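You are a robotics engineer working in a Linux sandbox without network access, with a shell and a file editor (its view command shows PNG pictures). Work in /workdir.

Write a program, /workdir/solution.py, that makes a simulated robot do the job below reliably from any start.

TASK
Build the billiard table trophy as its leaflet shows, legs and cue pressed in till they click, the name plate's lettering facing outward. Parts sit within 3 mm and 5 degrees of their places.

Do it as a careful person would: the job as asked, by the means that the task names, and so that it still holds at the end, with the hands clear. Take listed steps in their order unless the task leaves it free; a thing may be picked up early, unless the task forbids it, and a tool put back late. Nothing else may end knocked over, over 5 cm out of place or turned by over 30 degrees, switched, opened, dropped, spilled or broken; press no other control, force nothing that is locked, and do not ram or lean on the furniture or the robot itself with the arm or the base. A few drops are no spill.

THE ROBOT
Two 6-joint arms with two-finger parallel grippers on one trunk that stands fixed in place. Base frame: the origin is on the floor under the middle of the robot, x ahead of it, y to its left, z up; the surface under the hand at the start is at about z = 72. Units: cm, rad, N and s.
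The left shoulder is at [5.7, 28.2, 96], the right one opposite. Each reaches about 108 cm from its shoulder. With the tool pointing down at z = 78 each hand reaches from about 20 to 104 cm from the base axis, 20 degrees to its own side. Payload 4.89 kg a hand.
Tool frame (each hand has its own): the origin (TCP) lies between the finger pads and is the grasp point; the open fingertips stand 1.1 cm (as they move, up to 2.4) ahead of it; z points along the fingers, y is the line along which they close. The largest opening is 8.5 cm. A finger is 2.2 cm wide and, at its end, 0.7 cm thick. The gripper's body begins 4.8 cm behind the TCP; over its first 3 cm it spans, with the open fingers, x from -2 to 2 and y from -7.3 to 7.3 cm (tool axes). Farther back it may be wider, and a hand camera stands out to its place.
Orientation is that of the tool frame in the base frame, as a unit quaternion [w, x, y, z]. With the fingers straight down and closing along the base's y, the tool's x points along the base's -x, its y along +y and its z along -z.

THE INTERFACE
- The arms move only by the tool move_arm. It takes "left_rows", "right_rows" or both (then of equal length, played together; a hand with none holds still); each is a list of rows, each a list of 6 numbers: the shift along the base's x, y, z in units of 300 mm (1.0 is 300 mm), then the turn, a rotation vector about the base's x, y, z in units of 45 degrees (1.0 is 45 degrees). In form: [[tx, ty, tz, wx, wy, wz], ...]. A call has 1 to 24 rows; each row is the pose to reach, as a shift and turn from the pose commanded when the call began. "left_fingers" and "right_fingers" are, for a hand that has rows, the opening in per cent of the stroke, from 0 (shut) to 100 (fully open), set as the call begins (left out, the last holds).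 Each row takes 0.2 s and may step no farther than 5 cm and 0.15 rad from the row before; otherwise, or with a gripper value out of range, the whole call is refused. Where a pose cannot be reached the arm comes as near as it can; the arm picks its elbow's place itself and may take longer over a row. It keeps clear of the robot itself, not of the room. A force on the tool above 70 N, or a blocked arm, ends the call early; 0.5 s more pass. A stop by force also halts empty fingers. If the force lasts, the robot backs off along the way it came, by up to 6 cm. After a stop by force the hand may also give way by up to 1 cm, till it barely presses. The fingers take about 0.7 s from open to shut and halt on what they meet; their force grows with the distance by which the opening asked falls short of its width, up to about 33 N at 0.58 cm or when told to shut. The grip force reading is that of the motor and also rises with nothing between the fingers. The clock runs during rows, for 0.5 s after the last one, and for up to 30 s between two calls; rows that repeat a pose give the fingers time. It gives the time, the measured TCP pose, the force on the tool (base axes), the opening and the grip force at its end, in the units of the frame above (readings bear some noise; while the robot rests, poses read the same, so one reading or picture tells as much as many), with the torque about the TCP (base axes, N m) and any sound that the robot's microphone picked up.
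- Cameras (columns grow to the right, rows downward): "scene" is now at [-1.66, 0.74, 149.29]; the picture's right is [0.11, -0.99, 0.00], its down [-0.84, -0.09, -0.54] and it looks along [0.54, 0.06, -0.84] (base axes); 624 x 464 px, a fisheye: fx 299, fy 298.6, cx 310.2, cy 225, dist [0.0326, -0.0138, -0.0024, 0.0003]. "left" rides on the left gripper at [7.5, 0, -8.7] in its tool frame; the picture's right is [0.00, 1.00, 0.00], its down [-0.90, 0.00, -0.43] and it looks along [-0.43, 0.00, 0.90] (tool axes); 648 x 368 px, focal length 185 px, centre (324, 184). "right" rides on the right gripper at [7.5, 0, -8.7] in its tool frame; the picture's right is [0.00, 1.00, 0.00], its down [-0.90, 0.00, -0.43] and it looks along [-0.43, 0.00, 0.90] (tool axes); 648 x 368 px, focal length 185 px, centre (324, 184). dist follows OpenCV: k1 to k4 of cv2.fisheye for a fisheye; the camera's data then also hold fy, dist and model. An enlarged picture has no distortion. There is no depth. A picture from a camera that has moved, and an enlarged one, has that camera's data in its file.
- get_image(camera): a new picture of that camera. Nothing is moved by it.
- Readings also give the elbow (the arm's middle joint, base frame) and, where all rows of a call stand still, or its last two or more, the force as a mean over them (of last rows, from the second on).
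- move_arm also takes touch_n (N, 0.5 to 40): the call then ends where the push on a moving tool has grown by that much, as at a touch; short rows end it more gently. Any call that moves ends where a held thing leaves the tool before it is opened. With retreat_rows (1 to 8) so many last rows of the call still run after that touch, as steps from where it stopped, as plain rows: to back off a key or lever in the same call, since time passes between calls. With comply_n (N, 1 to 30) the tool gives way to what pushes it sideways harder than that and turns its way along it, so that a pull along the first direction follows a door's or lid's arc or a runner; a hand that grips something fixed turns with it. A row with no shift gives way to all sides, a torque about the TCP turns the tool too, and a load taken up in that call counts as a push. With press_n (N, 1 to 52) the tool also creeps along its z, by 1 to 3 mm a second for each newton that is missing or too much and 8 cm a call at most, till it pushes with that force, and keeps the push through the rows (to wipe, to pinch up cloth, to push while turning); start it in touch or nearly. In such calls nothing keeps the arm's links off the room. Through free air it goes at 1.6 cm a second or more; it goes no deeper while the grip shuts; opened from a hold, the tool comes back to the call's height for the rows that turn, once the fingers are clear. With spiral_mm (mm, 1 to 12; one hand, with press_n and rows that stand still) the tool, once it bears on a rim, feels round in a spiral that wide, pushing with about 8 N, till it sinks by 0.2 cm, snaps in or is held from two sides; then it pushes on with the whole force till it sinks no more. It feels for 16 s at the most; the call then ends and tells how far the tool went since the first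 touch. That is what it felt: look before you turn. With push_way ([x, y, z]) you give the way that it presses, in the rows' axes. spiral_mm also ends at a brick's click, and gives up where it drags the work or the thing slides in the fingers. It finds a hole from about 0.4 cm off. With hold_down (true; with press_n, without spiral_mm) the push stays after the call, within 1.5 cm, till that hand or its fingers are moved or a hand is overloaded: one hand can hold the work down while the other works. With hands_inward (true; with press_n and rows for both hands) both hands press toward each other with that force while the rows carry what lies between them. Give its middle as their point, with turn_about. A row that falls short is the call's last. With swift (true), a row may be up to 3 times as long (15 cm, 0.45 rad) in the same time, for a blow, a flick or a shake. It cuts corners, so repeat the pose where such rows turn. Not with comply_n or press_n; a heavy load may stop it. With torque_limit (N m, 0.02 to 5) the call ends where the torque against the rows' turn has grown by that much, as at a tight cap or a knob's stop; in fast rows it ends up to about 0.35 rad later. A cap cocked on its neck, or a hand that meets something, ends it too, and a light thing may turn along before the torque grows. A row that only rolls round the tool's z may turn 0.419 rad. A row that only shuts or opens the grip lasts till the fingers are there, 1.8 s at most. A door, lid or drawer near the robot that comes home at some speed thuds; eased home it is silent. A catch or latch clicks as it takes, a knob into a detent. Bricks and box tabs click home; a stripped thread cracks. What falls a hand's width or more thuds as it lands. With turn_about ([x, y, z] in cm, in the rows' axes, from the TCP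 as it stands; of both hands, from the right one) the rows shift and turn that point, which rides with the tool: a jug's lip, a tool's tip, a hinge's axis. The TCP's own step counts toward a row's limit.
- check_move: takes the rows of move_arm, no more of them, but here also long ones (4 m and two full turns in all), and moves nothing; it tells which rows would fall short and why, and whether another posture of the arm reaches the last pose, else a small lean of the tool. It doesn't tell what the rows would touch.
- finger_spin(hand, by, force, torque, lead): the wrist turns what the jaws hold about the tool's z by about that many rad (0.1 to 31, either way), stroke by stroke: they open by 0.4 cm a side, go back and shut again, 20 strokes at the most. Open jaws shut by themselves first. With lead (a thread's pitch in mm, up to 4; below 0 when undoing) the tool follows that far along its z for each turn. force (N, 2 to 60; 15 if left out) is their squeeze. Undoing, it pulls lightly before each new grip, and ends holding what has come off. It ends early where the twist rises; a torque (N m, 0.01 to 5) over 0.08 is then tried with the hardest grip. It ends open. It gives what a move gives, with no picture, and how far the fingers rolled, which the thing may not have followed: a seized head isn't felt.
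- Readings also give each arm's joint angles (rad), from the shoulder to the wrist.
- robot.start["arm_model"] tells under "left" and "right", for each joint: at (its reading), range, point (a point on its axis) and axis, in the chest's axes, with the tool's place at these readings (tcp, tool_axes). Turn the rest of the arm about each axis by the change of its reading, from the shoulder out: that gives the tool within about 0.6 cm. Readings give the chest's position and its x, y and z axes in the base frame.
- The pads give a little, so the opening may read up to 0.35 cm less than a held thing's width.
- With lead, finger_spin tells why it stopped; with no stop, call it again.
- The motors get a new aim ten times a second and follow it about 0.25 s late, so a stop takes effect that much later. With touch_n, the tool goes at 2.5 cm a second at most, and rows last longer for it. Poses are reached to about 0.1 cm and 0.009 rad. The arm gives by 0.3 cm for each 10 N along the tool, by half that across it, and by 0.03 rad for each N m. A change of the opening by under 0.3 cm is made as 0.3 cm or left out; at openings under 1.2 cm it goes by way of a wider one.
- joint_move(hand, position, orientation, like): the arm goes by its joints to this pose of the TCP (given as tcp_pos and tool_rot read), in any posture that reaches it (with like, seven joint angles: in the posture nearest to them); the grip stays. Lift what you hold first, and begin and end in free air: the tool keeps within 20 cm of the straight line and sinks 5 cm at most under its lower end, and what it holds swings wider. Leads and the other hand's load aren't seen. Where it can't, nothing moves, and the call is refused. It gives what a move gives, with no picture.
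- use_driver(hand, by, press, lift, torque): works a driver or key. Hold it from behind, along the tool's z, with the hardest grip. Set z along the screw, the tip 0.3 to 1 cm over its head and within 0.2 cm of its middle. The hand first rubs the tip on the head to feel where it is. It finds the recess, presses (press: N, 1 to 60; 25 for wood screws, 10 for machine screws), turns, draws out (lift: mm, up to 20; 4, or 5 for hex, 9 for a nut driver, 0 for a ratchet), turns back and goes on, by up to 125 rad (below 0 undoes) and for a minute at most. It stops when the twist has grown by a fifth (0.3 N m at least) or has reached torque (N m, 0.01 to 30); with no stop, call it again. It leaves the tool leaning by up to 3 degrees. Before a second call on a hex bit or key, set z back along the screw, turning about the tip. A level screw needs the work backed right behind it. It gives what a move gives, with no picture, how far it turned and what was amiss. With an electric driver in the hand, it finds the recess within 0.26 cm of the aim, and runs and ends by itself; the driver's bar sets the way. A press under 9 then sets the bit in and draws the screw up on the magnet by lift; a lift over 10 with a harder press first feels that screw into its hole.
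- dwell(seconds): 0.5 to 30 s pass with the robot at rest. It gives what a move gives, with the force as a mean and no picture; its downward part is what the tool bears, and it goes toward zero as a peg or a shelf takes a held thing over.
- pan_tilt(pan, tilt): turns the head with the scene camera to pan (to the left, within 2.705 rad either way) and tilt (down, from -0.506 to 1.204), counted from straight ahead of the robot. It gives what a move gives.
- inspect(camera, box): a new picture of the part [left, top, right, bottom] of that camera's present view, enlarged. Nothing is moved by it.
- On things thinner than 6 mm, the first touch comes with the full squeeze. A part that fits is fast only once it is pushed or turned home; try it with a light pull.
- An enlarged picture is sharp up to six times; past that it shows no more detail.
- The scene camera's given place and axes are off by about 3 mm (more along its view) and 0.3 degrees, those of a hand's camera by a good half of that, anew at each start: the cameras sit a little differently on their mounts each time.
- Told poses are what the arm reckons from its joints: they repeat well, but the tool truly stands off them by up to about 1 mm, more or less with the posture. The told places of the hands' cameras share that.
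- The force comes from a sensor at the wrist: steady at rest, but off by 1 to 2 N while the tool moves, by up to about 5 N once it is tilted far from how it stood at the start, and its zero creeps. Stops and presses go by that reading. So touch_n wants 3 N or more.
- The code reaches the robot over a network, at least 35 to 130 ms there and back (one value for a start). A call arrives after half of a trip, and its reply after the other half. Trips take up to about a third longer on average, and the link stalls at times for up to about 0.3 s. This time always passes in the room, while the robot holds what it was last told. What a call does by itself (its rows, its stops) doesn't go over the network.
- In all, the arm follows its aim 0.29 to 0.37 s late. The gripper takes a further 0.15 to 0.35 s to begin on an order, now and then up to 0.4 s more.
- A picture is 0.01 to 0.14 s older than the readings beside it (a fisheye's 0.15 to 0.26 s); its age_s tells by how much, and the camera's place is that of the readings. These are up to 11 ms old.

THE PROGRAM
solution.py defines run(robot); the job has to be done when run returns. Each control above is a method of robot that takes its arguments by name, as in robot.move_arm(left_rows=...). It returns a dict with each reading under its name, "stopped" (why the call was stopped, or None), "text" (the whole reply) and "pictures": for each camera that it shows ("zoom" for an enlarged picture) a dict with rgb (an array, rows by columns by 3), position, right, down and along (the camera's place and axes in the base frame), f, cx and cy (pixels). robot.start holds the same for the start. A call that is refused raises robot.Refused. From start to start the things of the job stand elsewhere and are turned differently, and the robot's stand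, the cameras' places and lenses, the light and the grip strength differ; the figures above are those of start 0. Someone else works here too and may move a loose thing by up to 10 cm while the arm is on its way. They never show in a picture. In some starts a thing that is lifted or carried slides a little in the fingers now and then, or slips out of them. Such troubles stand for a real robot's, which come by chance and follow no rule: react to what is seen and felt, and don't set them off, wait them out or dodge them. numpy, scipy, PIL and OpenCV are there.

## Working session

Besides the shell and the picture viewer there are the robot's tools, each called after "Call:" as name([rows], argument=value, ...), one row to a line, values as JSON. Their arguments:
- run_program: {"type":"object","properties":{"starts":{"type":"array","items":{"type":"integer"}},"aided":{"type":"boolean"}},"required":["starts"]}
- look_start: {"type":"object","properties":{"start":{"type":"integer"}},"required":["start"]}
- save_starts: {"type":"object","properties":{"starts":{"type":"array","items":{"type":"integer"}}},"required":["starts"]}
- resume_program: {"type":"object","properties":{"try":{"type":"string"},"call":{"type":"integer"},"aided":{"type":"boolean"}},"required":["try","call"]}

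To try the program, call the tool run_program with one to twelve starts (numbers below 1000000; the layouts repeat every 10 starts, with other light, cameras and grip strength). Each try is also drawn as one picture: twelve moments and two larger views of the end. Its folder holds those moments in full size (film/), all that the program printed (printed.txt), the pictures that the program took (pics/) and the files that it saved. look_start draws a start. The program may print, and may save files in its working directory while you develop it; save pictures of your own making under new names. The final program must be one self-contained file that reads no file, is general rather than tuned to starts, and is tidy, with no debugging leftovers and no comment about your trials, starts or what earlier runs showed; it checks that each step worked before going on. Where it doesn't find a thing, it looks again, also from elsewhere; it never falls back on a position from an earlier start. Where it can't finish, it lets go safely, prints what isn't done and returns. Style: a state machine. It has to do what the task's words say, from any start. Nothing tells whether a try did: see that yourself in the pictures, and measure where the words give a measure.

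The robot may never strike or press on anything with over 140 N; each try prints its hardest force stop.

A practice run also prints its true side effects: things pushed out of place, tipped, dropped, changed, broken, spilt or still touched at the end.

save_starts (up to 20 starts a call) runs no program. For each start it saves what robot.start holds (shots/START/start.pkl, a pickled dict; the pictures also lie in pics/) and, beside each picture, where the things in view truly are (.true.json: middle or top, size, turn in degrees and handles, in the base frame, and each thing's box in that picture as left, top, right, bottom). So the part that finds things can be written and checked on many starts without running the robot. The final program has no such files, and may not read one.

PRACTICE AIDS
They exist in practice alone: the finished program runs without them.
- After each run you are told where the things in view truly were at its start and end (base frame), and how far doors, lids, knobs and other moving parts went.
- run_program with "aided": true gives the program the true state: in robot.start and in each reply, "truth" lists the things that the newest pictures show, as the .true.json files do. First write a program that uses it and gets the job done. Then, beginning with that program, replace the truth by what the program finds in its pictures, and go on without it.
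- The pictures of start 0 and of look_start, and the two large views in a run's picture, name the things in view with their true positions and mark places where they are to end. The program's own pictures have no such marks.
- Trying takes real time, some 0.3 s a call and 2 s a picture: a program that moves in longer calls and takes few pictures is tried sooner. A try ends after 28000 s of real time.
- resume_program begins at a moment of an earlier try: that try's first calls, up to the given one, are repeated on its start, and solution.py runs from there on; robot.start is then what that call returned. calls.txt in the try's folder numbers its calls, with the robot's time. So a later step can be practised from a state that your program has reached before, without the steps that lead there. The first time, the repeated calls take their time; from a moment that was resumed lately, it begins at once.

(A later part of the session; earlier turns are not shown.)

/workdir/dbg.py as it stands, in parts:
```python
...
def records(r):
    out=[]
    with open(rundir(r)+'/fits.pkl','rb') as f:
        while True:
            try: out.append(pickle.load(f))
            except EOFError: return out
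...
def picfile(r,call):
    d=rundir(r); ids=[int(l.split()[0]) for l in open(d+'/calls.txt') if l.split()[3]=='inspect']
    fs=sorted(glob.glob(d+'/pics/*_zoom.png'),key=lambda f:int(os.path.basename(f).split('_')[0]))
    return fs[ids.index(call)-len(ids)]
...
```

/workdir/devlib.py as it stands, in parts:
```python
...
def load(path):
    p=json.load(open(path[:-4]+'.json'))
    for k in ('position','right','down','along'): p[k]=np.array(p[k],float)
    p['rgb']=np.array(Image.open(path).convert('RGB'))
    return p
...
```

Call:
run_program(starts=[5,6,7,8])

```text
start 5: the program did not end by itself; ended at 21900 s after 46124 calls; force stops 0; side effects: none; picture: runs/017_start5/film.png
truly, at the start (base frame, cm): marble trophy plinth middle [79.1, 10.9, 73.3], turned -86.0 degrees; pinned trophy beam middle [66.1, -12.0, 73.9], turned 11.0 degrees; end slate middle [95.8, 18.8, 72.4], turned -85.0 degrees; short cushion rail middle [69.2, -20.1, 72.7], turned -91.0 degrees; long cushion rail middle [80.4, -16.9, 72.7], turned -91.0 degrees; pinned trophy beam middle [53.9, -2.2, 73.9], turned 28.0 degrees; end slate middle [95.0, 0.5, 72.4], turned -90.0 degrees; short cushion rail middle [95.9, -10.0, 72.7], turned 66.0 degrees; long cushion rail middle [86.7, -15.2, 72.7], turned -91.0 degrees; middle slate middle [95.4, 8.2, 72.4], turned -88.0 degrees; white trophy ball middle [103.4, 37.0, 73.1], turned -10.0 degrees; red trophy ball middle [60.1, 20.0, 73.1], turned -30.0 degrees; yellow trophy ball middle [83.1, 26.9, 74.9], turned -17.0 degrees; brass name plate middle [91.4, 32.8, 74.3], turned -85.0 degrees; turned trophy leg middle [73.3, 35.6, 75.7], turned -85.0 degrees; turned trophy leg middle [62.0, 12.3, 73.1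], turned 94.0 degrees
truly, at the end (base frame, cm): marble trophy plinth middle [79.1, 10.9, 73.3], turned -86.0 degrees; pinned trophy beam middle [76.1, 10.7, 80.5], turned 94.0 degrees; end slate middle [80.2, 17.0, 80.6], turned 94.0 degrees; short cushion rail middle [69.2, -20.1, 72.7], turned -91.0 degrees; long cushion rail middle [80.4, -16.9, 72.7], turned -91.0 degrees; pinned trophy beam middle [84.9, 11.3, 80.5], turned 94.0 degrees; end slate middle [95.4, 5.9, 72.4], turned -95.0 degrees; short cushion rail middle [95.9, -10.0, 72.7], turned 66.0 degrees; long cushion rail middle [86.7, -15.2, 72.7], turned -91.0 degrees; middle slate middle [96.0, 11.7, 72.4], turned -95.0 degrees; white trophy ball middle [103.4, 37.0, 73.1], turned -10.0 degrees; red trophy ball middle [60.1, 20.0, 73.1], turned -30.0 degrees; yellow trophy ball middle [83.1, 26.9, 74.9], turned -17.0 degrees; brass name plate middle [91.4, 32.8, 74.3], turned -85.0 degrees; turned trophy leg middle [84.5, 17.9, 76.5], turned -146.0 degrees; turned trophy leg middle [75.7, 17.3, 76.5], turned 178.0 degrees
front right leg: not where it was
right slate: no grip
right slate: no grip
right slate: no grip
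right slate: not where it was
right slate: not found

start 6: the program ran to its end; ended at 356 s after 228 calls; force stops 0; side effects: none; picture: runs/017_start6/film.png
truly, at the start (base frame, cm): marble trophy plinth middle [68.2, -0.3, 73.3], turned -90.0 degrees; pinned trophy beam middle [47.8, -18.8, 73.9], turned -26.0 degrees; end slate middle [83.9, 7.8, 72.4], turned -94.0 degrees; short cushion rail middle [80.6, -23.1, 72.7], turned -3.0 degrees; long cushion rail middle [71.6, -25.0, 72.7], turned -91.0 degrees; pinned trophy beam middle [65.1, -26.2, 73.9], turned -93.0 degrees; end slate middle [84.5, -10.2, 72.4], turned 75.0 degrees; short cushion rail middle [91.3, -31.3, 72.7], turned 126.0 degrees; long cushion rail middle [75.6, -25.5, 72.7], turned -90.0 degrees; middle slate middle [85.3, -0.7, 72.4], turned -91.0 degrees; white trophy ball middle [81.7, -8.7, 74.0], turned -37.0 degrees; red trophy ball middle [51.3, 12.6, 73.1], turned 83.0 degrees; yellow trophy ball middle [75.4, 25.8, 74.9], turned -118.0 degrees; brass name plate middle [79.8, 22.5, 74.3], turned -90.0 degrees; turned trophy leg middle [96.1, 25.9, 73.1], turned -16.0 degrees; turned trophy leg middle [57.2, 18.8, 73.1], turned 138.0 degrees
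truly, at the end (base frame, cm): marble trophy plinth middle [68.2, -0.3, 73.3], turned -90.0 degrees; pinned trophy beam middle [47.8, -18.8, 73.9], turned -26.0 degrees; end slate middle [83.9, 7.8, 72.4], turned -94.0 degrees; short cushion rail middle [80.6, -23.1, 72.7], turned -3.0 degrees; long cushion rail middle [71.6, -25.0, 72.7], turned -91.0 degrees; pinned trophy beam middle [65.1, -26.2, 73.9], turned -93.0 degrees; end slate middle [84.5, -10.2, 72.4], turned 75.0 degrees; short cushion rail middle [91.3, -31.3, 72.7], turned 126.0 degrees; long cushion rail middle [75.6, -25.5, 72.7], turned -90.0 degrees; middle slate middle [85.3, -0.7, 72.4], turned -91.0 degrees; white trophy ball middle [81.7, -8.7, 74.0], turned -37.0 degrees; red trophy ball middle [51.3, 12.6, 73.1], turned 83.0 degrees; yellow trophy ball middle [75.4, 25.8, 74.9], turned -119.0 degrees; brass name plate middle [79.8, 22.6, 74.3], turned -90.0 degrees; turned trophy leg middle [65.2, 6.3, 76.5], turned 180.0 degrees; turned trophy leg middle [74.0, -6.9, 76.5], turned 159.0 degrees
front right leg: the leg has to be moved first
front right leg: no grip
front right leg: no grip
front right leg: no grip
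front right leg: no free grip from here
front right leg: no free grip
front right leg: no free grip from here
front right leg: no free grip
front right leg: no free grip from here
front right leg: no free grip
front right leg: no free grip from here
front right leg: no free grip
front right leg: the leg has to be moved first
Not done: front right leg, rear beam, front beam, left slate, right slate, middle slate, left rail, right rail, rear rail, front rail, white ball, red ball, yellow ball, cue, name plate

start 7: the program ran to its end; ended at 549 s after 315 calls; force stops 0; side effects: none; picture: runs/017_start7/film.png
truly, at the start (base frame, cm): marble trophy plinth middle [68.2, -5.3, 73.3], turned -90.0 degrees; pinned trophy beam middle [59.9, -27.9, 73.9], turned -92.0 degrees; end slate middle [85.8, 3.7, 72.4], turned -91.0 degrees; short cushion rail middle [80.1, -28.8, 72.7], turned -2.0 degrees; long cushion rail middle [41.3, -10.4, 72.7], turned -50.0 degrees; pinned trophy beam middle [64.8, -29.4, 73.9], turned -81.0 degrees; end slate middle [84.4, -15.8, 72.4], turned 155.0 degrees; short cushion rail middle [94.0, -32.1, 72.7], turned 87.0 degrees; long cushion rail middle [73.4, -30.0, 72.7], turned 72.0 degrees; middle slate middle [84.1, -4.9, 72.4], turned -87.0 degrees; white trophy ball middle [78.5, -9.0, 73.1], turned 92.0 degrees; red trophy ball middle [88.6, 29.0, 73.1], turned -129.0 degrees; yellow trophy ball middle [51.8, 3.3, 73.1], turned 90.0 degrees; brass name plate middle [79.8, 17.5, 74.3], turned -90.0 degrees; turned trophy leg middle [91.8, 22.1, 73.1], turned 89.0 degrees; turned trophy leg middle [66.3, 8.9, 73.1], turned -111.0 degrees
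truly, at the end (base frame, cm): marble trophy plinth middle [68.2, -5.3, 73.3], turned -90.0 degrees; pinned trophy beam middle [59.9, -27.9, 73.9], turned -92.0 degrees; end slate middle [85.8, 3.7, 72.4], turned -91.0 degrees; short cushion rail middle [80.1, -28.8, 72.7], turned -2.0 degrees; long cushion rail middle [41.3, -10.4, 72.7], turned -50.0 degrees; pinned trophy beam middle [64.8, -29.4, 73.9], turned -81.0 degrees; end slate middle [84.4, -15.8, 72.4], turned 155.0 degrees; short cushion rail middle [94.0, -32.1, 72.7], turned 87.0 degrees; long cushion rail middle [73.4, -30.0, 72.7], turned 72.0 degrees; middle slate middle [84.1, -4.9, 72.4], turned -87.0 degrees; white trophy ball middle [78.5, -9.0, 73.1], turned 92.0 degrees; red trophy ball middle [88.6, 29.0, 73.1], turned -129.0 degrees; yellow trophy ball middle [51.8, 3.3, 73.1], turned 90.0 degrees; brass name plate middle [79.8, 17.5, 74.3], turned -90.0 degrees; turned trophy leg middle [74.0, -11.9, 76.5], turned -139.0 degrees; turned trophy leg middle [66.3, 8.9, 73.1], turned -111.0 degrees
rear right leg: the leg has to be moved first
front left leg: the leg has to be moved first
front right leg: no free grip from here
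front right leg: no free grip
front right leg: no free grip from here
front right leg: no free grip
front right leg: no free grip from here
front right leg: no free grip
front right leg: no free grip from here
front right leg: no free grip
front right leg: no free grip from here
front right leg: no free grip
front right leg: no free grip from here
front right leg: no free grip
front right leg: no free grip from here
Not done: front right leg, rear beam, front beam, left slate, right slate, middle slate, left rail, right rail, rear rail, front rail, white ball, red ball, yellow ball, cue, name plate

start 8: the program ran to its end; ended at 1088 s after 698 calls; force stops 0; side effects: none; picture: runs/017_start8/film.png
truly, at the start (base frame, cm): marble trophy plinth middle [68.2, 4.7, 73.3], turned -90.0 degrees; pinned trophy beam middle [54.4, -19.6, 73.9], turned -180.0 degrees; end slate middle [86.1, 15.8, 72.4], turned -88.0 degrees; short cushion rail middle [96.4, -22.1, 72.7], turned -86.0 degrees; long cushion rail middle [66.4, -18.5, 72.7], turned -87.0 degrees; pinned trophy beam middle [53.4, -7.5, 73.9], turned 84.0 degrees; end slate middle [85.1, -8.5, 72.4], turned -86.0 degrees; short cushion rail middle [83.8, -26.5, 72.7], turned 64.0 degrees; long cushion rail middle [73.0, -18.3, 72.7], turned -84.0 degrees; middle slate middle [84.8, 4.7, 72.4], turned -84.0 degrees; white trophy ball middle [53.4, 38.8, 73.1], turned -92.0 degrees; red trophy ball middle [83.9, 2.6, 74.0], turned 122.0 degrees; yellow trophy ball middle [79.1, 43.9, 73.1], turned -160.0 degrees; brass name plate middle [79.8, 27.5, 74.3], turned -90.0 degrees; turned trophy leg middle [50.0, 9.8, 73.1], turned -49.0 degrees; turned trophy leg middle [50.9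, 17.1, 73.1], turned 16.0 degrees
truly, at the end (base frame, cm): marble trophy plinth middle [68.2, 4.7, 73.3], turned -90.0 degrees; pinned trophy beam middle [65.2, 4.8, 80.5], turned -90.0 degrees; end slate middle [69.6, -1.3, 80.6], turned -90.0 degrees; short cushion rail middle [69.6, 12.8, 81.8], turned 90.0 degrees; long cushion rail middle [73.8, 4.7, 81.8], turned -90.0 degrees; pinned trophy beam middle [74.0, 4.7, 80.5], turned -90.0 degrees; end slate middle [69.6, 10.8, 80.6], turned 90.0 degrees; short cushion rail middle [69.6, -3.3, 81.8], turned -90.0 degrees; long cushion rail middle [65.4, 4.8, 81.8], turned 90.0 degrees; middle slate middle [69.6, 4.7, 80.6], turned -91.0 degrees; white trophy ball middle [71.0, 9.8, 81.9], turned -128.0 degrees; red trophy ball middle [69.6, 4.7, 81.9], turned -56.0 degrees; yellow trophy ball middle [68.2, -0.3, 81.9], turned -131.0 degrees; brass name plate middle [61.8, 4.7, 75.1], turned -90.0 degrees; turned trophy leg middle [74.0, -1.9, 76.5], turned 140.0 degrees; turned trophy leg middle [74.0, 11.3, 76.5], turned 165.0 degrees
front beam: it moved in the fingers
front beam: slipped out of the fingers
middle slate: the red ball has to be moved first
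left rail: no grip
left rail: not where it was
right rail: not found
The trophy is built.
```

```bash
cd /workdir; df -h . | tail -1; du -sh runs/* | tail -8; wc -l runs/017_start5/log.txt; grep -n '!!' runs/017_start5/log.txt | head; awk '$1>=290 && $1<=400' runs/017_start5/log.txt | cut -c1-170 | head -90
```

```text
/dev/vda        252G   16G   66G  20% /
77M	runs/016_start0
82M	runs/016_start1
87M	runs/016_start2
99M	runs/016_start4
14G	runs/017_start5
48M	runs/017_start6
52M	runs/017_start7
94M	runs/017_start8
9283 runs/017_start5/log.txt
111:153 258.6 !! not where it was
228:290 448.8 !! no grip
236:303 465.2 !! no grip
245:313 478.7 !! no grip
248:316 479.8 !! not where it was
252:328 492.5 !! not found
290 448.8 !! no grip
290 448.8 == APPROACH 
293 449.9   near end slate (94.97 2.01 71.98 | -0.4 0.2 -89.5) merit 0.91 moved [0.04 1.36 0.  ] free 0.90 [ 0. -0. -0.]
293 449.9   pick (94.25 1.61 74.92 | 170.8 24.0 -179.6) cost 6.19 open 6.86
293 449.9 == GRASP 
300 459.8   there 0.94 0.87 [ 0.04 -0.02 -0.  ]
301 461.4   down (0.01 -0.01 -0.07 | -0.0 0.3 0.5) width 3.33 5.96 26.90 [-0.3, -1.0, 0.4]
302 462.9   short (0.07 0.02 0.02 | -0.0 0.3 0.5)
303 465.2 !! no grip
303 465.2 == APPROACH 
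306 466.4   near end slate (95.06 3.37 71.97 | -0.2 0.0 -90.0) merit 0.91 moved [ 0.09  1.36 -0.02] free 0.92 [ 0.  0. -0.]
306 466.4   pick (92.83 2.98 74.91 | 171.0 24.0 -180.0) cost 8.05 open 6.86
306 466.4 == GRASP 
310 472.7   there 0.93 0.61 [0.01 0.   0.01]
311 474.9     STOP stopped in row 1 (right hand): the held thing left the tool; the commanded pose is now the measured one
311 474.9   down (-0.20 -0.08 -0.50 | -0.0 -0.2 -0.1) width 0.00 5.96 17.20 [-0.4, -0.4, 0.9]
312 476.6   short (-0.18 -0.09 -0.48 | -0.0 -0.1 -0.1)
313 478.7 !! no grip
313 478.7 == APPROACH 
316 479.8   near end slate (95.17 3.38 71.91 | -0.4 0.1 -94.4) merit 0.01 moved [ 0.11  0.01 -0.06] free 0.01 [ 0.02  0.08 -0.12]
316 479.8 !! not where it was
316 479.8 == SEARCH 
328 492.5   found middle slate (95.56 11.60 72.93 | -0.1 0.2 84.3) 0.39
328 492.5 == CHOOSE right slate
328 492.5 !! not found
328 492.5 == SURVEY 
339 504.1    
339 504.1 == CHOOSE right slate
339 504.1 == SEARCH 
349 511.5 == CHOOSE right slate
349 511.5 == SEARCH 
359 514.2 == CHOOSE right slate
359 514.2 == SEARCH 
369 519.6 == CHOOSE right slate
369 519.6 == SEARCH 
379 525.8 == CHOOSE right slate
379 525.8 == SEARCH 
389 528.4 == CHOOSE right slate
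389 528.4 == SEARCH 
399 532.9 == CHOOSE right slate
399 532.9 == SEARCH 
```

```bash
cd /workdir; cd runs/017_start5; ls pics | sort -n | awk -F_ '$1+0>420' | sed 's#^#pics/#' | xargs rm -f; ls state*.pkl | awk -F'state|.pkl' '$2+0>400' | xargs rm -f; head -n 700 calls.txt > c; mv c calls.txt; head -n 400 log.txt > c; mv c log.txt; du -sh . *.pkl | sort -h | tail -3; cd ../..; awk '$1>=240 && $1<=290' runs/017_start5/log.txt | cut -c1-170; head -4 runs/017_start5/log.txt | cut -c1-900
```

```text
74M	.
240 370.9   aligned [0.02 0.02 1.53 0.03 0.02 1.46]
240 370.9 == INSERT 
241 373.5   insert 4.00 left 0.13 [-0.03  0.01  0.1  -0.02  0.01  0.13] [-0.1, 0.3, 1.1]
242 373.5   held 0 [0.9 0.9 0.9] (0.00 -0.01 -0.02 | 0.1 0.1 0.0)
243 373.5   work q 0.94 moved (0.00 -0.01 0.00 | -0.1 -0.0 -0.0)
243 373.5   gauged [-0.04  0.01  0.12 -0.02  0.01  0.13]
243 373.5 == RELEASE 
245 378.2 == CHECK 
248 379.9   work q 0.94 moved (-0.01 -0.00 -0.02 | 0.1 0.0 0.0)
248 379.9   placed (-0.02 -0.04 0.09 | -0.1 0.5 -0.0) merit 0.93 [-0.03  0.01  0.15 -0.04  0.01  0.03]
248 379.9 == CHOOSE left slate
248 379.9   pick left end slate (95.32 18.66 74.27 | -179.9 -12.0 5.0) cost 2.22
248 379.9 == APPROACH 
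251 385.2   near end slate (95.76 18.70 71.98 | 0.1 0.1 -84.7) merit 0.96 moved [0.23 0.02 0.01] free 0.97 [0.   0.   0.02]
251 385.2   pick (95.54 18.68 74.29 | -179.9 -12.0 5.3) cost 2.31 open 6.86
251 385.2 == GRASP 
258 394.8   there 0.95 0.87 [ 0.02 -0.02  0.02]
259 396.9   down (-0.00 -0.04 0.04 | 0.0 0.3 -0.1) width 6.01 5.96 27.10 [-0.1, 0.6, 1.2]
260 399.0 == CARRY 
261 399.0   held 0 [0.96 0.96 0.96] (0.01 0.02 0.00 | 0.0 -0.4 0.2)
261 399.0   place (80.34 16.95 82.41 | -179.9 -12.3 -176.2) drop 0 cost 0.14
263 408.2 == ALIGN 
264 408.2   held 0 [0.83 0.83 0.83] (-0.01 -0.05 -0.04 | 0.9 -0.5 0.4)
265 408.2   work q 0.92 moved (-0.02 0.03 0.02 | 0.2 -0.0 0.1)
267 411.7   aligned [-0.02 -0.02  2.68 -0.02 -0.02  2.67]
267 411.7 == INSERT 
268 415.5   insert 4.00 left 0.14 [ 0.07 -0.03  0.14  0.06 -0.01  0.11] [-0.7, 0.6, 0.4]
269 415.5   held 0 [0.85 0.84 0.86] (0.01 0.01 0.04 | 0.5 0.3 -0.1)
270 415.5   work q 0.90 moved (0.00 0.01 -0.00 | -0.1 0.1 -0.1)
270 415.5   gauged [ 0.01  0.01  0.06  0.01 -0.02  0.06]
270 415.5 == RELEASE 
272 419.8 == CHECK 
275 421.5   work q 0.88 moved (0.03 -0.04 0.02 | -0.0 -0.0 -0.0)
275 421.5   placed (-0.02 -0.01 0.06 | 0.3 -0.2 0.4) merit 0.83 [-0.01  0.01  0.04 -0.   -0.05  0.09]
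275 421.5 == CHOOSE right slate
275 421.5   pick right end slate (93.89 0.22 74.90 | 170.9 24.0 179.7) cost 4.79
275 421.5 == APPROACH 
280 433.7   near end slate (94.93 0.65 71.98 | -0.5 0.2 -89.8) merit 0.96 moved [0.31 0.05 0.02] free 0.96 [ 0.  0. -0.]
280 433.7   pick (94.21 0.26 74.91 | 170.8 24.0 -179.9) cost 4.93 open 6.86
280 433.7 == GRASP 
287 443.5   there 0.94 0.91 [-0.  0. -0.]
288 445.2   down (-0.03 -0.00 -0.11 | 0.1 -0.1 0.1) width 3.33 5.96 27.20 [0.0, -0.4, 2.0]
289 446.7   short (0.03 -0.01 -0.05 | 0.1 -0.1 0.1)
290 448.8 !! no grip
290 448.8 == APPROACH 
  0   0.0 == SURVEY 
 11  11.2    plh(79 11 73)72 hor(84 33 73)81 let(111 9 85)45 let(111 76 85)38 scd(92 53 80)34 bar(85 53 73)96 abs(80 76 81)49 mie(95 8 72)98 ene(94 0 72)96 ene(95 18 72)92 bem(54 -2 74)88 bem(66 -12 74)87 lol(80 -17 73)77 lol(86 -15 73)67 shl(95 -10 73)86 shl(69 -20 73)86 nut(78 59 73)87 nut(78 46 72)85 nut(78 53 72)85 yed(71 46 73)85 yed(71 59 73)82 red(71 53 73)80 leg(73 35 76)82 leg(55 34 73)80 leg(60 25 73)79 leg(62 12 73)78 whl(103 36 73)70 rel(60 20 73)94 yel(83 27 75)81 cue(96 39 80)43 ple(91 32 74)78
 11  11.2 == CALIBRATE 
 19  58.1   drifts [-0.01  0.   -0.01 -0.    0.    0.    0.01  0.01  0.01  0.   -0.01  0.  ] cost 25.07
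```

```bash
cd /workdir; head -3 runs/017_start6/log.txt | cut -c1-900; awk '$1>=120' runs/017_start6/log.txt | cut -c1-170 | grep -v "== " | head -60
```

```text
  0   0.0 == SURVEY 
 11  11.6    plh(68 -0 73)81 hor(73 24 73)88 let(102 67 85)40 let(101 -1 85)40 scd(82 43 80)38 bar(74 43 73)96 abs(69 66 81)37 mie(85 -1 72)96 ene(84 8 72)87 ene(85 -10 72)82 bem(48 -19 74)85 bem(65 -26 74)85 lol(72 -25 73)78 lol(76 -26 73)73 shl(81 -23 73)88 shl(92 -31 73)62 nut(67 50 72)85 nut(67 43 72)84 red(61 43 73)82 leg(57 19 73)76 leg(64 15 73)75 leg(49 7 73)75 leg(96 26 73)70 whl(82 -9 74)84 rel(51 12 73)90 yel(75 26 75)87 cue(85 29 80)49 ple(79 22 74)77
 11  11.6 == CALIBRATE 
120 220.5   held 0 [0.89 0.89 0.89] (0.04 0.01 -0.00 | -0.1 0.5 0.2)
120 220.5   place (63.25 6.76 78.59 | -179.6 59.6 165.4) drop 0 cost 0.75
123 228.9   held 0 [0.8 0.8 0.8] (-0.02 -0.08 -0.03 | 0.1 0.1 -0.0)
124 228.9   work q 0.90 moved (0.02 -0.00 0.01 | 0.1 -0.1 -0.0)
126 232.4   aligned [-0.02  0.01  1.69]
127 235.2   insert 4.00 left 0.12 [0.02 0.04 0.12] [-0.8, 1.9, 0.2]
128 235.2   held 0 [0.64 0.64 0.64] (-0.00 0.00 -0.03 | 0.1 -0.1 -0.2)
129 235.2   work q 0.88 moved (-0.03 -0.00 0.02 | -0.0 -0.0 0.0)
129 235.2   gauged [-0.01  0.01  0.11]
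134 241.1   work q 0.92 moved (0.00 -0.02 -0.02 | 0.0 0.0 -0.0)
134 241.1   placed (-0.02 -0.07 0.14 | -0.2 -0.1 -0.0) merit 0.71 [-0.07  0.02  0.14]
136 248.2     push 81.15 0.00 1.25
137 250.2     HEARD snap
137 250.2     push 81.02 8.10 1.28
138 251.4   pressed True felt -0.00
142 254.8   work q 0.95 moved (0.02 0.02 -0.03 | 0.1 0.0 0.0)
142 254.8   placed (-0.02 -0.06 0.07 | -0.4 0.1 -0.0) merit 0.62 [-0.06  0.02  0.07]
142 254.8   pick left leg (64.26 14.10 74.88 | 172.1 30.0 -99.1) cost 4.98
142 254.8 !! the leg has to be moved first
145 262.5   near leg (61.07 15.22 73.05 | 0.0 88.9 -9.5) merit 0.78 moved [ 0.02 -0.03 -0.03] free 0.78 [ 0.  0. -0.]
145 262.5   pick (64.28 14.08 74.84 | 172.3 30.0 -98.9) cost 5.13 open 7.10
149 269.0   there 0.46 0.26 [ 0.   -0.05  0.01]
150 271.1   down (-0.06 -0.01 -0.15 | 0.0 0.1 0.3) width 5.09 6.20 28.20 [1.1, -1.0, 4.1]
151 272.5   short (-0.07 0.01 -0.03 | 0.4 -0.0 0.2)
152 274.6 !! no grip
155 275.8   near leg (60.90 15.65 73.05 | -0.0 88.9 -11.0) merit 0.80 moved [-0.19  0.36 -0.  ] free 0.80 [ 0. -0.  0.]
155 275.8   pick (64.07 14.44 74.83 | 172.3 30.0 -100.3) cost 5.60 open 7.10
160 283.4   there 0.51 0.33 [ 0.03 -0.06  0.02]
161 285.6   down (-0.02 -0.02 -0.31 | -0.4 0.0 0.2) width 5.06 6.20 27.50 [1.9, -3.4, 5.3]
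162 287.6   short (-0.01 -0.01 -0.31 | -0.4 0.1 0.2)
163 289.8 !! no grip
166 290.9   near leg (60.79 15.82 73.08 | 0.2 88.9 -16.4) merit 0.79 moved [-0.18 -0.12  0.03] free 0.79 [ 0. -0.  0.]
166 290.9   pick (63.83 14.30 74.87 | 172.3 30.0 -105.9) cost 5.87 open 7.10
171 298.8   there 0.70 0.51 [ 0.02 -0.03 -0.04]
172 301.2   down (-0.08 -0.01 -0.24 | -0.1 0.0 0.1) width 4.99 6.20 27.50 [0.9, -2.2, 4.8]
173 302.9   short (-0.08 -0.01 -0.24 | -0.0 -0.1 0.1)
174 305.1 !! no grip
177 306.3   near leg (60.91 16.16 73.07 | 0.4 88.9 -25.8) merit 0.78 moved [-0.07 -0.15 -0.01] free 0.78 [-0. -0.  0.]
177 306.3 !! no free grip from here
177 306.3 !! no free grip
187 313.8   found leg (60.90 16.18 73.08 | 0.2 89.0 -26.3) 0.61
187 313.8   pick left leg (65.78 14.11 75.06 | -171.0 -38.0 153.5) cost 8.01
190 319.0   near leg (60.90 16.20 73.10 | 0.2 88.9 -26.1) merit 0.71 moved [0.01 0.03 0.02] free 0.71 [ 0.   -0.    0.01]
190 319.0 !! no free grip from here
190 319.0 !! no free grip
200 324.2   found leg (60.90 16.22 73.07 | -0.0 89.0 -26.5) 0.60
200 324.2   pick left leg (65.91 14.08 74.93 | -171.0 -45.0 153.5) cost 7.90
203 329.2   near leg (60.91 16.20 73.09 | -0.0 88.9 -26.4) merit 0.70 moved [ 0.02 -0.01  0.03] free 0.69 [ 0. -0.  0.]
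203 329.2 !! no free grip from here
203 329.2 !! no free grip
213 334.6   found leg (60.91 16.20 73.07 | 0.0 89.0 -26.5) 0.60
213 334.6   pick left leg (65.92 14.06 74.93 | -171.0 -45.0 153.5) cost 7.93
216 339.9   near leg (60.93 16.18 73.11 | 0.0 88.9 -26.4) merit 0.68 moved [ 0.02 -0.01  0.04] free 0.69 [0.   0.   0.01]
216 339.9 !! no free grip from here
216 339.9 !! no free grip
226 345.4   found leg (60.89 16.18 73.08 | -0.0 89.0 -26.5) 0.61
226 345.4   pick left leg (63.63 14.16 74.86 | 172.2 30.0 -115.9) cost 7.87
226 345.4 !! the leg has to be moved first
```

```bash
cd /workdir; head -3 runs/017_start7/log.txt | cut -c1-900; awk '$1>=200' runs/017_start7/log.txt | cut -c1-170 | grep -v "== " | head -24; python3 odd.py 017_start8;  grep ' there ' runs/017_start8/log.txt | cut -c1-60
```

```text
  0   0.0 == SURVEY 
 11  11.7    plh(68 -6 73)81 hor(73 18 73)66 let(101 -6 85)37 let(100 60 85)33 scd(83 38 80)35 bar(74 37 73)87 abs(69 60 81)32 ene(85 3 72)96 mie(84 -6 72)94 ene(84 -17 72)93 bem(59 -29 74)90 bem(64 -30 74)86 lol(41 -11 73)83 lol(73 -31 73)66 shl(93 -33 73)80 shl(80 -30 73)72 red(61 37 73)76 red(81 76 73)69 whd(74 76 73)66 leg(48 10 73)79 leg(86 8 73)67 leg(91 21 73)64 leg(66 8 73)63 whl(78 -10 73)94 rel(88 28 73)86 yel(51 3 73)90 cue(84 23 80)54 ple(79 17 74)74
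 11  11.7 == CALIBRATE 
200 358.2     push 81.19 0.00 1.21
201 360.1     push 81.17 8.80 1.21
202 362.0     HEARD snap
202 362.0     push 81.06 17.80 1.21
203 363.3   pressed True felt -0.03
207 366.5   work q 0.90 moved (0.02 -0.03 -0.04 | 0.0 0.0 0.0)
207 366.5   placed (0.02 -0.04 0.02 | -0.3 -0.2 0.0) merit 0.70 [-0.04 -0.02  0.02]
207 366.5   pick right leg (64.46 9.72 75.15 | -171.0 -30.0 -34.4) cost 9.31
210 372.3   near leg (68.86 7.14 73.10 | -0.0 89.0 145.4) merit 0.75 moved [0.02 0.03 0.02] free 0.75 [-0.   -0.    0.01]
210 372.3 !! no free grip from here
210 372.3 !! no free grip
222 386.7   found leg (68.82 7.08 73.12 | 0.6 88.9 146.0) 0.73
222 386.7   pick right leg (64.44 9.70 75.19 | -171.0 -30.0 -34.6) cost 9.08
227 400.2   near leg (68.88 7.14 73.11 | 0.6 89.0 146.0) merit 0.79 moved [ 0.06  0.07 -0.01] free 0.79 [ 0. -0. -0.]
227 400.2 !! no free grip from here
227 400.2 !! no free grip
239 414.4   found leg (68.83 7.09 73.15 | 0.0 89.0 145.4) 0.71
239 414.4   pick right leg (64.45 9.70 75.22 | -171.0 -30.0 -34.6) cost 9.09
244 428.2   near leg (68.87 7.17 73.14 | 0.0 89.0 145.5) merit 0.76 moved [ 0.04  0.09 -0.01] free 0.76 [-0. -0. -0.]
244 428.2 !! no free grip from here
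244 428.2 !! no free grip
256 442.3   found leg (68.84 7.09 73.15 | 0.0 89.0 145.5) 0.72
256 442.3   pick right leg (64.18 9.90 75.01 | -171.0 -45.0 -34.6) cost 8.31
261 456.1   near leg (68.86 7.14 73.14 | 0.0 88.9 145.4) merit 0.75 moved [ 0.02  0.05 -0.  ] free 0.74 [ 0.  0. -0.]
## 017_start8
111 front left l held 2 [0.16 0.4 0.86] (-0.46 0.02 0.74 | -0.1 -14.2 0.0)
217 front beam   STOP stopped in row 7 (right hand): the held thing left the tool;
217 front beam   !! it moved in the fingers
219 front beam   !! slipped out of the fingers
229 front beam   found beam (54.38 -19.51 72.00 | 0.0 0.1 -178.0) 0.92
315 middle slate !! the red ball has to be moved first
340 middle slate found red ball (74.02 28.73 74.71 | 0.0 0.1 -90.0) 0.74
376 left rail    short (0.04 -0.02 0.01 | 0.3 0.0 -0.2)
377 left rail    !! no grip
380 left rail    near short rail (96.09 -21.91 72.14 | 0.1 0.3 2.1) merit 0.06 moved [-0.24 0.36 0.1 ] free 0.08 [-0.3 0. 0.3]
380 left rail    !! not where it was
390 left rail    found short rail (91.20 -22.16 72.02 | 0.1 0.1 3.7) 0.65
419 right rail   !! not found
505 front rail   insert 9.00 left 0.38 [ 0.01 -0.03 0.38 -0.01 -0.03 0.31] [0.1, -0.6, 1.8]
517 front rail   insert 9.00 left 0.40 [0.03 0.01 0.4 0.06 0.01 0.28] [0.6, 0.4, 0.9]
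529 front rail   insert 9.00 left 0.70 [-0.02 -0.1 0.66 0.04 -0.1 0.7 ] [0.6, -0.1, 1.4]
snaps 5
 37 100.9   there 0.73 1.00 [ 0.01 -0.    0.03]
 75 161.0   there 0.74 1.00 [ 0.03 -0.01  0.02]
108 213.1   there 0.73 1.00 [0.01 0.01 0.01]
148 275.5   there 0.62 1.00 [-0.    0.01  0.02]
185 342.3   there 0.88 0.77 [-0.   -0.04 -0.01]
215 386.4   there 0.87 0.76 [ 0.01 -0.01  0.01]
239 409.4   there 0.88 0.77 [ 0.03 -0.03  0.  ]
265 445.8   there 0.97 1.00 [0.02 0.01 0.03]
295 497.0   there 0.85 1.00 [-0.03  0.02  0.  ]
323 537.6   there 0.77 1.00 [-0.02 -0.   -0.02]
348 572.4   there 0.91 1.00 [-0.01 -0.05  0.02]
376 616.7   there 0.04 0.94 [-0.29  0.34  0.09]
399 636.3   there 0.75 1.00 [-0.02 -0.02  0.05]
439 697.3   there 0.79 1.00 [ 0.01 -0.02  0.07]
464 734.8   there 0.85 0.87 [-0.01  0.01  0.02]
494 778.1   there 0.84 0.89 [-0.   -0.01 -0.01]
558 869.1   there 0.54 1.00 [-0.02 -0.01 -0.  ]
587 912.3   there 0.78 1.00 [ 0.02 -0.08  0.  ]
613 952.6   there 0.61 0.74 [0.   0.01 0.  ]
641 998.4   there 0.72 0.74 [-0.06  0.    0.13]
671 1046.0   there 0.76 0.58 [-0.    0.    0.02]
```

```bash
cd /workdir; cat > t20.py <<'EOF'
from dbg import *
ims=[]
for run,call in (('017_start6',145),('017_start6',190),('017_start7',210),('017_start7',227)):
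    rec=[x for x in records(run) if x['call']==call and x['kind']=='leg'][0]
    ims.append(load(picfile(run,call))['rgb'][...,::-1].copy())
cv2.imwrite('/tmp/m.png',np.vstack([np.hstack(ims[:2]),np.hstack(ims[2:])]))
EOF
python3 t20.py; cat devlib.py | head -60
```

```text
import json, glob, numpy as np, cv2
from PIL import Image
def load(path):
    p=json.load(open(path[:-4]+'.json'))
    for k in ('position','right','down','along'): p[k]=np.array(p[k],float)
    p['rgb']=np.array(Image.open(path).convert('RGB'))
    return p
def proj(p,X):
    d=np.asarray(X,float)-p['position']
    z=d@p['along']
    return np.stack([p['cx']+p['f']*(d@p['right'])/z, p['cy']+p['f']*(d@p['down'])/z],-1)
def back(p,uv,z):
    uv=np.asarray(uv,float)
    r=p['along']+((uv[...,0:1]-p['cx'])/p['f'])*p['right']+((uv[...,1:2]-p['cy'])/p['f'])*p['down']
    t=(z-p['position'][2])/r[...,2:3]
    return p['position']+t*r
def ortho(pics,x0,x1,y0,y1,z,s):
    xs=np.arange(x1,x0,-1/s); ys=np.arange(y1,y0,-1/s)
    X=np.stack(list(np.meshgrid(xs,ys,indexing='ij'))+[np.full((len(xs),len(ys)),z)],-1)
    out=np.zeros(X.shape,np.uint8)
    for p in pics:
        uv=proj(p,X).astype(np.float32); h,w=p['rgb'].shape[:2]
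        m=(uv[...,0]>0)&(uv[...,0]<w-1)&(uv[...,1]>0)&(uv[...,1]<h-1)
        im=cv2.remap(p['rgb'],uv[...,0],uv[...,1],cv2.INTER_LINEAR)
        out[m]=im[m]
    return out
def plane(p,o,u,v,ur,vr,s,grid=1):
    """picture of the plane o+a*u+b*v, a in ur (to the right), b in vr (up), with tick marks"""
    a=np.arange(ur[0],ur[1],1/s); b=np.arange(vr[1],vr[0],-1/s)
    X=np.array(o,float)+a[None,:,None]*np.array(u,float)+b[:,None,None]*np.array(v,float)
    uv=proj(p,X).astype(np.float32)
    im=cv2.remap(p['rgb'],uv[...,0],uv[...,1],cv2.INTER_CUBIC)
    im=(255*(im/255.)**0.7).astype(np.uint8)
    ov=im.copy()
    for k in np.arange(np.ceil(ur[0]),ur[1],grid):
        c=int(round((k-ur[0])*s)); ov[:,min(c,ov.shape[1]-1)]=(0,255,0); cv2.putText(im,'%g'%k,(c+2,10),0,0.35,(0,0,255),1)
    for k in np.arange(np.ceil(vr[0]),vr[1],grid):
        r=int(round((vr[1]-k)*s)); ov[min(r,ov.shape[0]-1),:]=(0,255,0); cv2.putText(im,'%g'%k,(0,r-2),0,0.35,(0,0,255),1)
    return cv2.addWeighted(im,0.7,ov,0.3,0)
def uvec(a): return np.array([np.cos(np.radians(a)),np.sin(np.radians(a)),0])
def stack(rows,path):
    rows=[np.hstack([np.pad(i,((0,max(j.shape[0] for j in r)-i.shape[0]),(0,4),(0,0))) for i in r]) for r in rows]
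    w=max(r.shape[1] for r in rows)
    Image.fromarray(np.vstack([np.pad(r,((0,4),(0,w-r.shape[1]),(0,0))) for r in rows])).save(path)
def core(*names):
    import types,sys
    m=types.ModuleType('core'); sys.modules['core']=m
    src=''.join(open(f).read() for f in sorted(glob.glob('/workdir/src/*.py')))
    open('/tmp/core_all.py','w').write(src)
    exec(compile(src,'/tmp/core_all.py','exec'),m.__dict__)
    return m
def overlay(C,view,items,scale=2,crop=None,gamma=0.7):
    """items: list of (shape, pose[, blockers])"""
    im=(255*(np.clip(view.image,0,255)/255.)**gamma).astype(np.uint8)
    im=cv2.resize(im,None,fx=scale,fy=scale,interpolation=cv2.INTER_CUBIC); allp=[]
    for it in items:
        p=C.EdgeSearch.gather(it[0],it[1],view,it[2] if len(it)>2 else C.Solids(),np.eye(4))
        for (u,v),w in zip(p['pixels'],p['weight']):
            cv2.circle(im,(int(round(((u+.5)*scale-.5)*8)),int(round(((v+.5)*scale-.5)*8))),8,(0,255,0) if w>.5 else (255,0,255),-1,cv2.LINE_AA,3)
        allp.append(p['pixels'])
```

View /tmp/m.png

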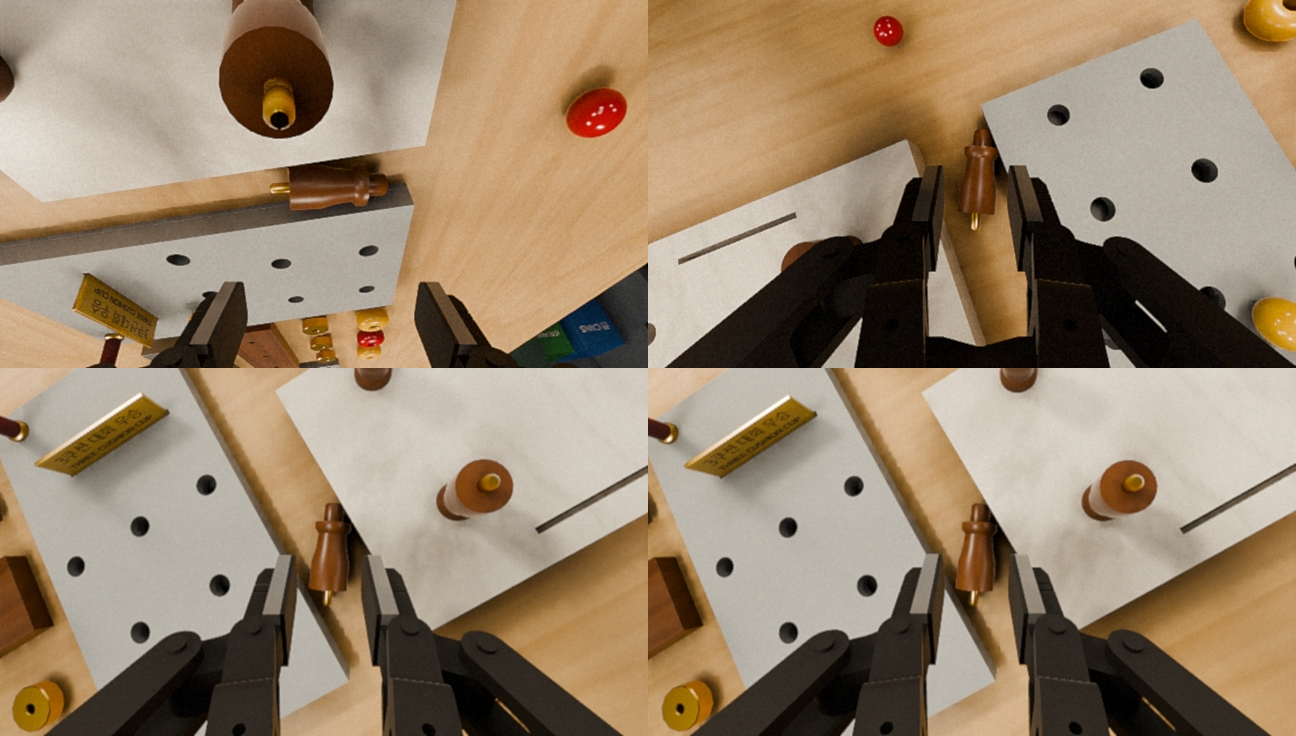

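```bash
cd /workdir; awk '$1>=494 && $1<=556' runs/017_start8/log.txt | cut -c1-150 | grep -v "== \|work q"; awk '$1>=412 && $1<=434' runs/017_start8/log.txt | cut -c1-250 | grep -v "work q"; sed -n 2p runs/017_start8/log.txt
```

```text
494 778.1   there 0.84 0.89 [-0.   -0.01 -0.01]
495 780.1   down (0.02 0.01 0.01 | 0.0 -0.1 -0.1) width 2.20 2.16 38.60 [0.2, 0.0, 0.0]
497 782.3   held 0 [0.9 0.9 0.9] (-0.03 -0.02 0.01 | -0.3 -0.0 0.2)
497 782.3   place (65.39 4.70 83.79 | -180.0 0.3 -90.0) drop 0 cost 0.16
500 790.9   held 0 [0.83 0.83 0.83] (-0.12 0.05 -0.02 | -0.0 -0.1 -0.2)
503 794.8   aligned [ 0.01 -0.01  1.22  0.01 -0.01  1.24]
504 796.7   insert 4.00 left 0.64 [0.06 0.06 0.64 0.04 0.06 0.61] [0.2, -0.2, 1.4]
505 798.7   insert 9.00 left 0.38 [ 0.01 -0.03  0.38 -0.01 -0.03  0.31] [0.1, -0.6, 1.8]
506 798.7   held 0 [0.87 0.87 0.87] (-0.03 -0.02 -0.03 | -0.2 -1.6 0.2)
507 798.7   gauged [ 0.01 -0.02  0.63 -0.04 -0.01  0.1 ]
509 801.0   held 0 [0.86 0.86 0.86] (0.01 -0.01 -0.00 | -0.1 -0.3 0.0)
515 809.5   aligned [ 0.03 -0.05  1.16 -0.03 -0.05  1.2 ]
516 811.3   insert 4.00 left 0.62 [ 0.04  0.01  0.58 -0.02  0.01  0.62] [0.0, 0.1, 0.2]
517 813.3   insert 9.00 left 0.40 [0.03 0.01 0.4  0.06 0.01 0.28] [0.6, 0.4, 0.9]
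518 813.3   held 0 [0.86 0.86 0.87] (0.02 0.03 -0.01 | -0.1 -1.6 -0.0)
519 813.3   gauged [ 0.01 -0.01  0.63  0.05  0.    0.07]
521 815.6   held 0 [0.87 0.87 0.87] (-0.03 0.00 0.00 | -0.0 -0.3 -0.0)
527 822.1   aligned [ 0.07 -0.12  1.2   0.02 -0.12  1.21]
528 824.0   insert 4.00 left 0.70 [ 0.02 -0.12  0.66 -0.01 -0.12  0.7 ] [0.3, 0.1, 0.9]
529 825.5   insert 9.00 left 0.70 [-0.02 -0.1   0.66  0.04 -0.1   0.7 ] [0.6, -0.1, 1.4]
530 825.5   held 0 [0.86 0.86 0.86] (0.02 -0.02 0.00 | 0.0 0.0 0.0)
531 825.5   gauged [-0.   -0.14  0.68  0.05 -0.14  0.69]
533 827.8   held 0 [0.87 0.86 0.86] (-0.03 -0.01 -0.02 | -0.0 -0.0 -0.0)
539 834.5   aligned [-0.04  0.16  1.23  0.04  0.16  1.3 ]
540 836.4   insert 4.00 left 0.58 [-0.07  0.1   0.53  0.01  0.1   0.58] [-0.1, 0.0, -0.2]
541 838.2   insert 9.00 left 0.03 [ 0.07  0.13 -0.02  0.03  0.13  0.03] [-0.3, -0.9, 3.6]
542 838.2   held 0 [0.88 0.88 0.88] (0.03 0.02 0.04 | 0.1 -0.1 -0.0)
543 838.2   gauged [ 0.02  0.08  0.01  0.01  0.08 -0.  ]
548 845.3   placed (-0.09 0.03 -0.03 | 0.2 -0.1 -0.1) merit 0.83 [ 0.04  0.09 -0.04  0.02  0.09 -0.02]
548 845.3   pick left white ball (53.43 38.90 74.97 | -180.0 0.0 -150.0) cost 3.76
552 858.2   near white ball (53.46 38.83 73.10 | -0.0 -0.0 -0.0) merit 0.80 moved [ 0.03 -0.07  0.  ] free 0.80 [-0.01 -0.    0.01]
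552 858.2   pick (53.46 38.83 74.97 | 180.0 0.0 -150.0) cost 3.75 open 3.10
412 659.5   insert 4.00 left 0.12 [-0.02  0.05  0.12 -0.02  0.02  0.05] [-0.1, 0.0, 0.5]
413 659.5   held 0 [0.7  0.7  0.69] (-0.03 0.02 0.00 | -0.1 0.0 0.0)
414 659.5   gauged [-0.02  0.04  0.11 -0.02  0.02  0.04]
414 659.5 == RELEASE 
416 664.6 == CHECK 
419 666.6   placed (0.03 -0.04 0.11 | -0.2 0.8 0.2) merit 0.78 [-0.03  0.06  0.17 -0.03  0.02  0.05]
419 666.6 == CHOOSE right rail
419 666.6 !! not found
419 666.6 == SURVEY 
431 677.4    shl(84 -26 73)52 nut(56 41 72)71
431 677.4 == CHOOSE right rail
431 677.4   pick right short rail (83.34 -26.32 74.84 | 180.0 -12.0 -26.3) cost 0.95
431 677.4 == APPROACH 
 11  11.2   doubt short rail (82.54 -28.39 72.00 | -0.0 -0.0 -25.1) 0.21
```

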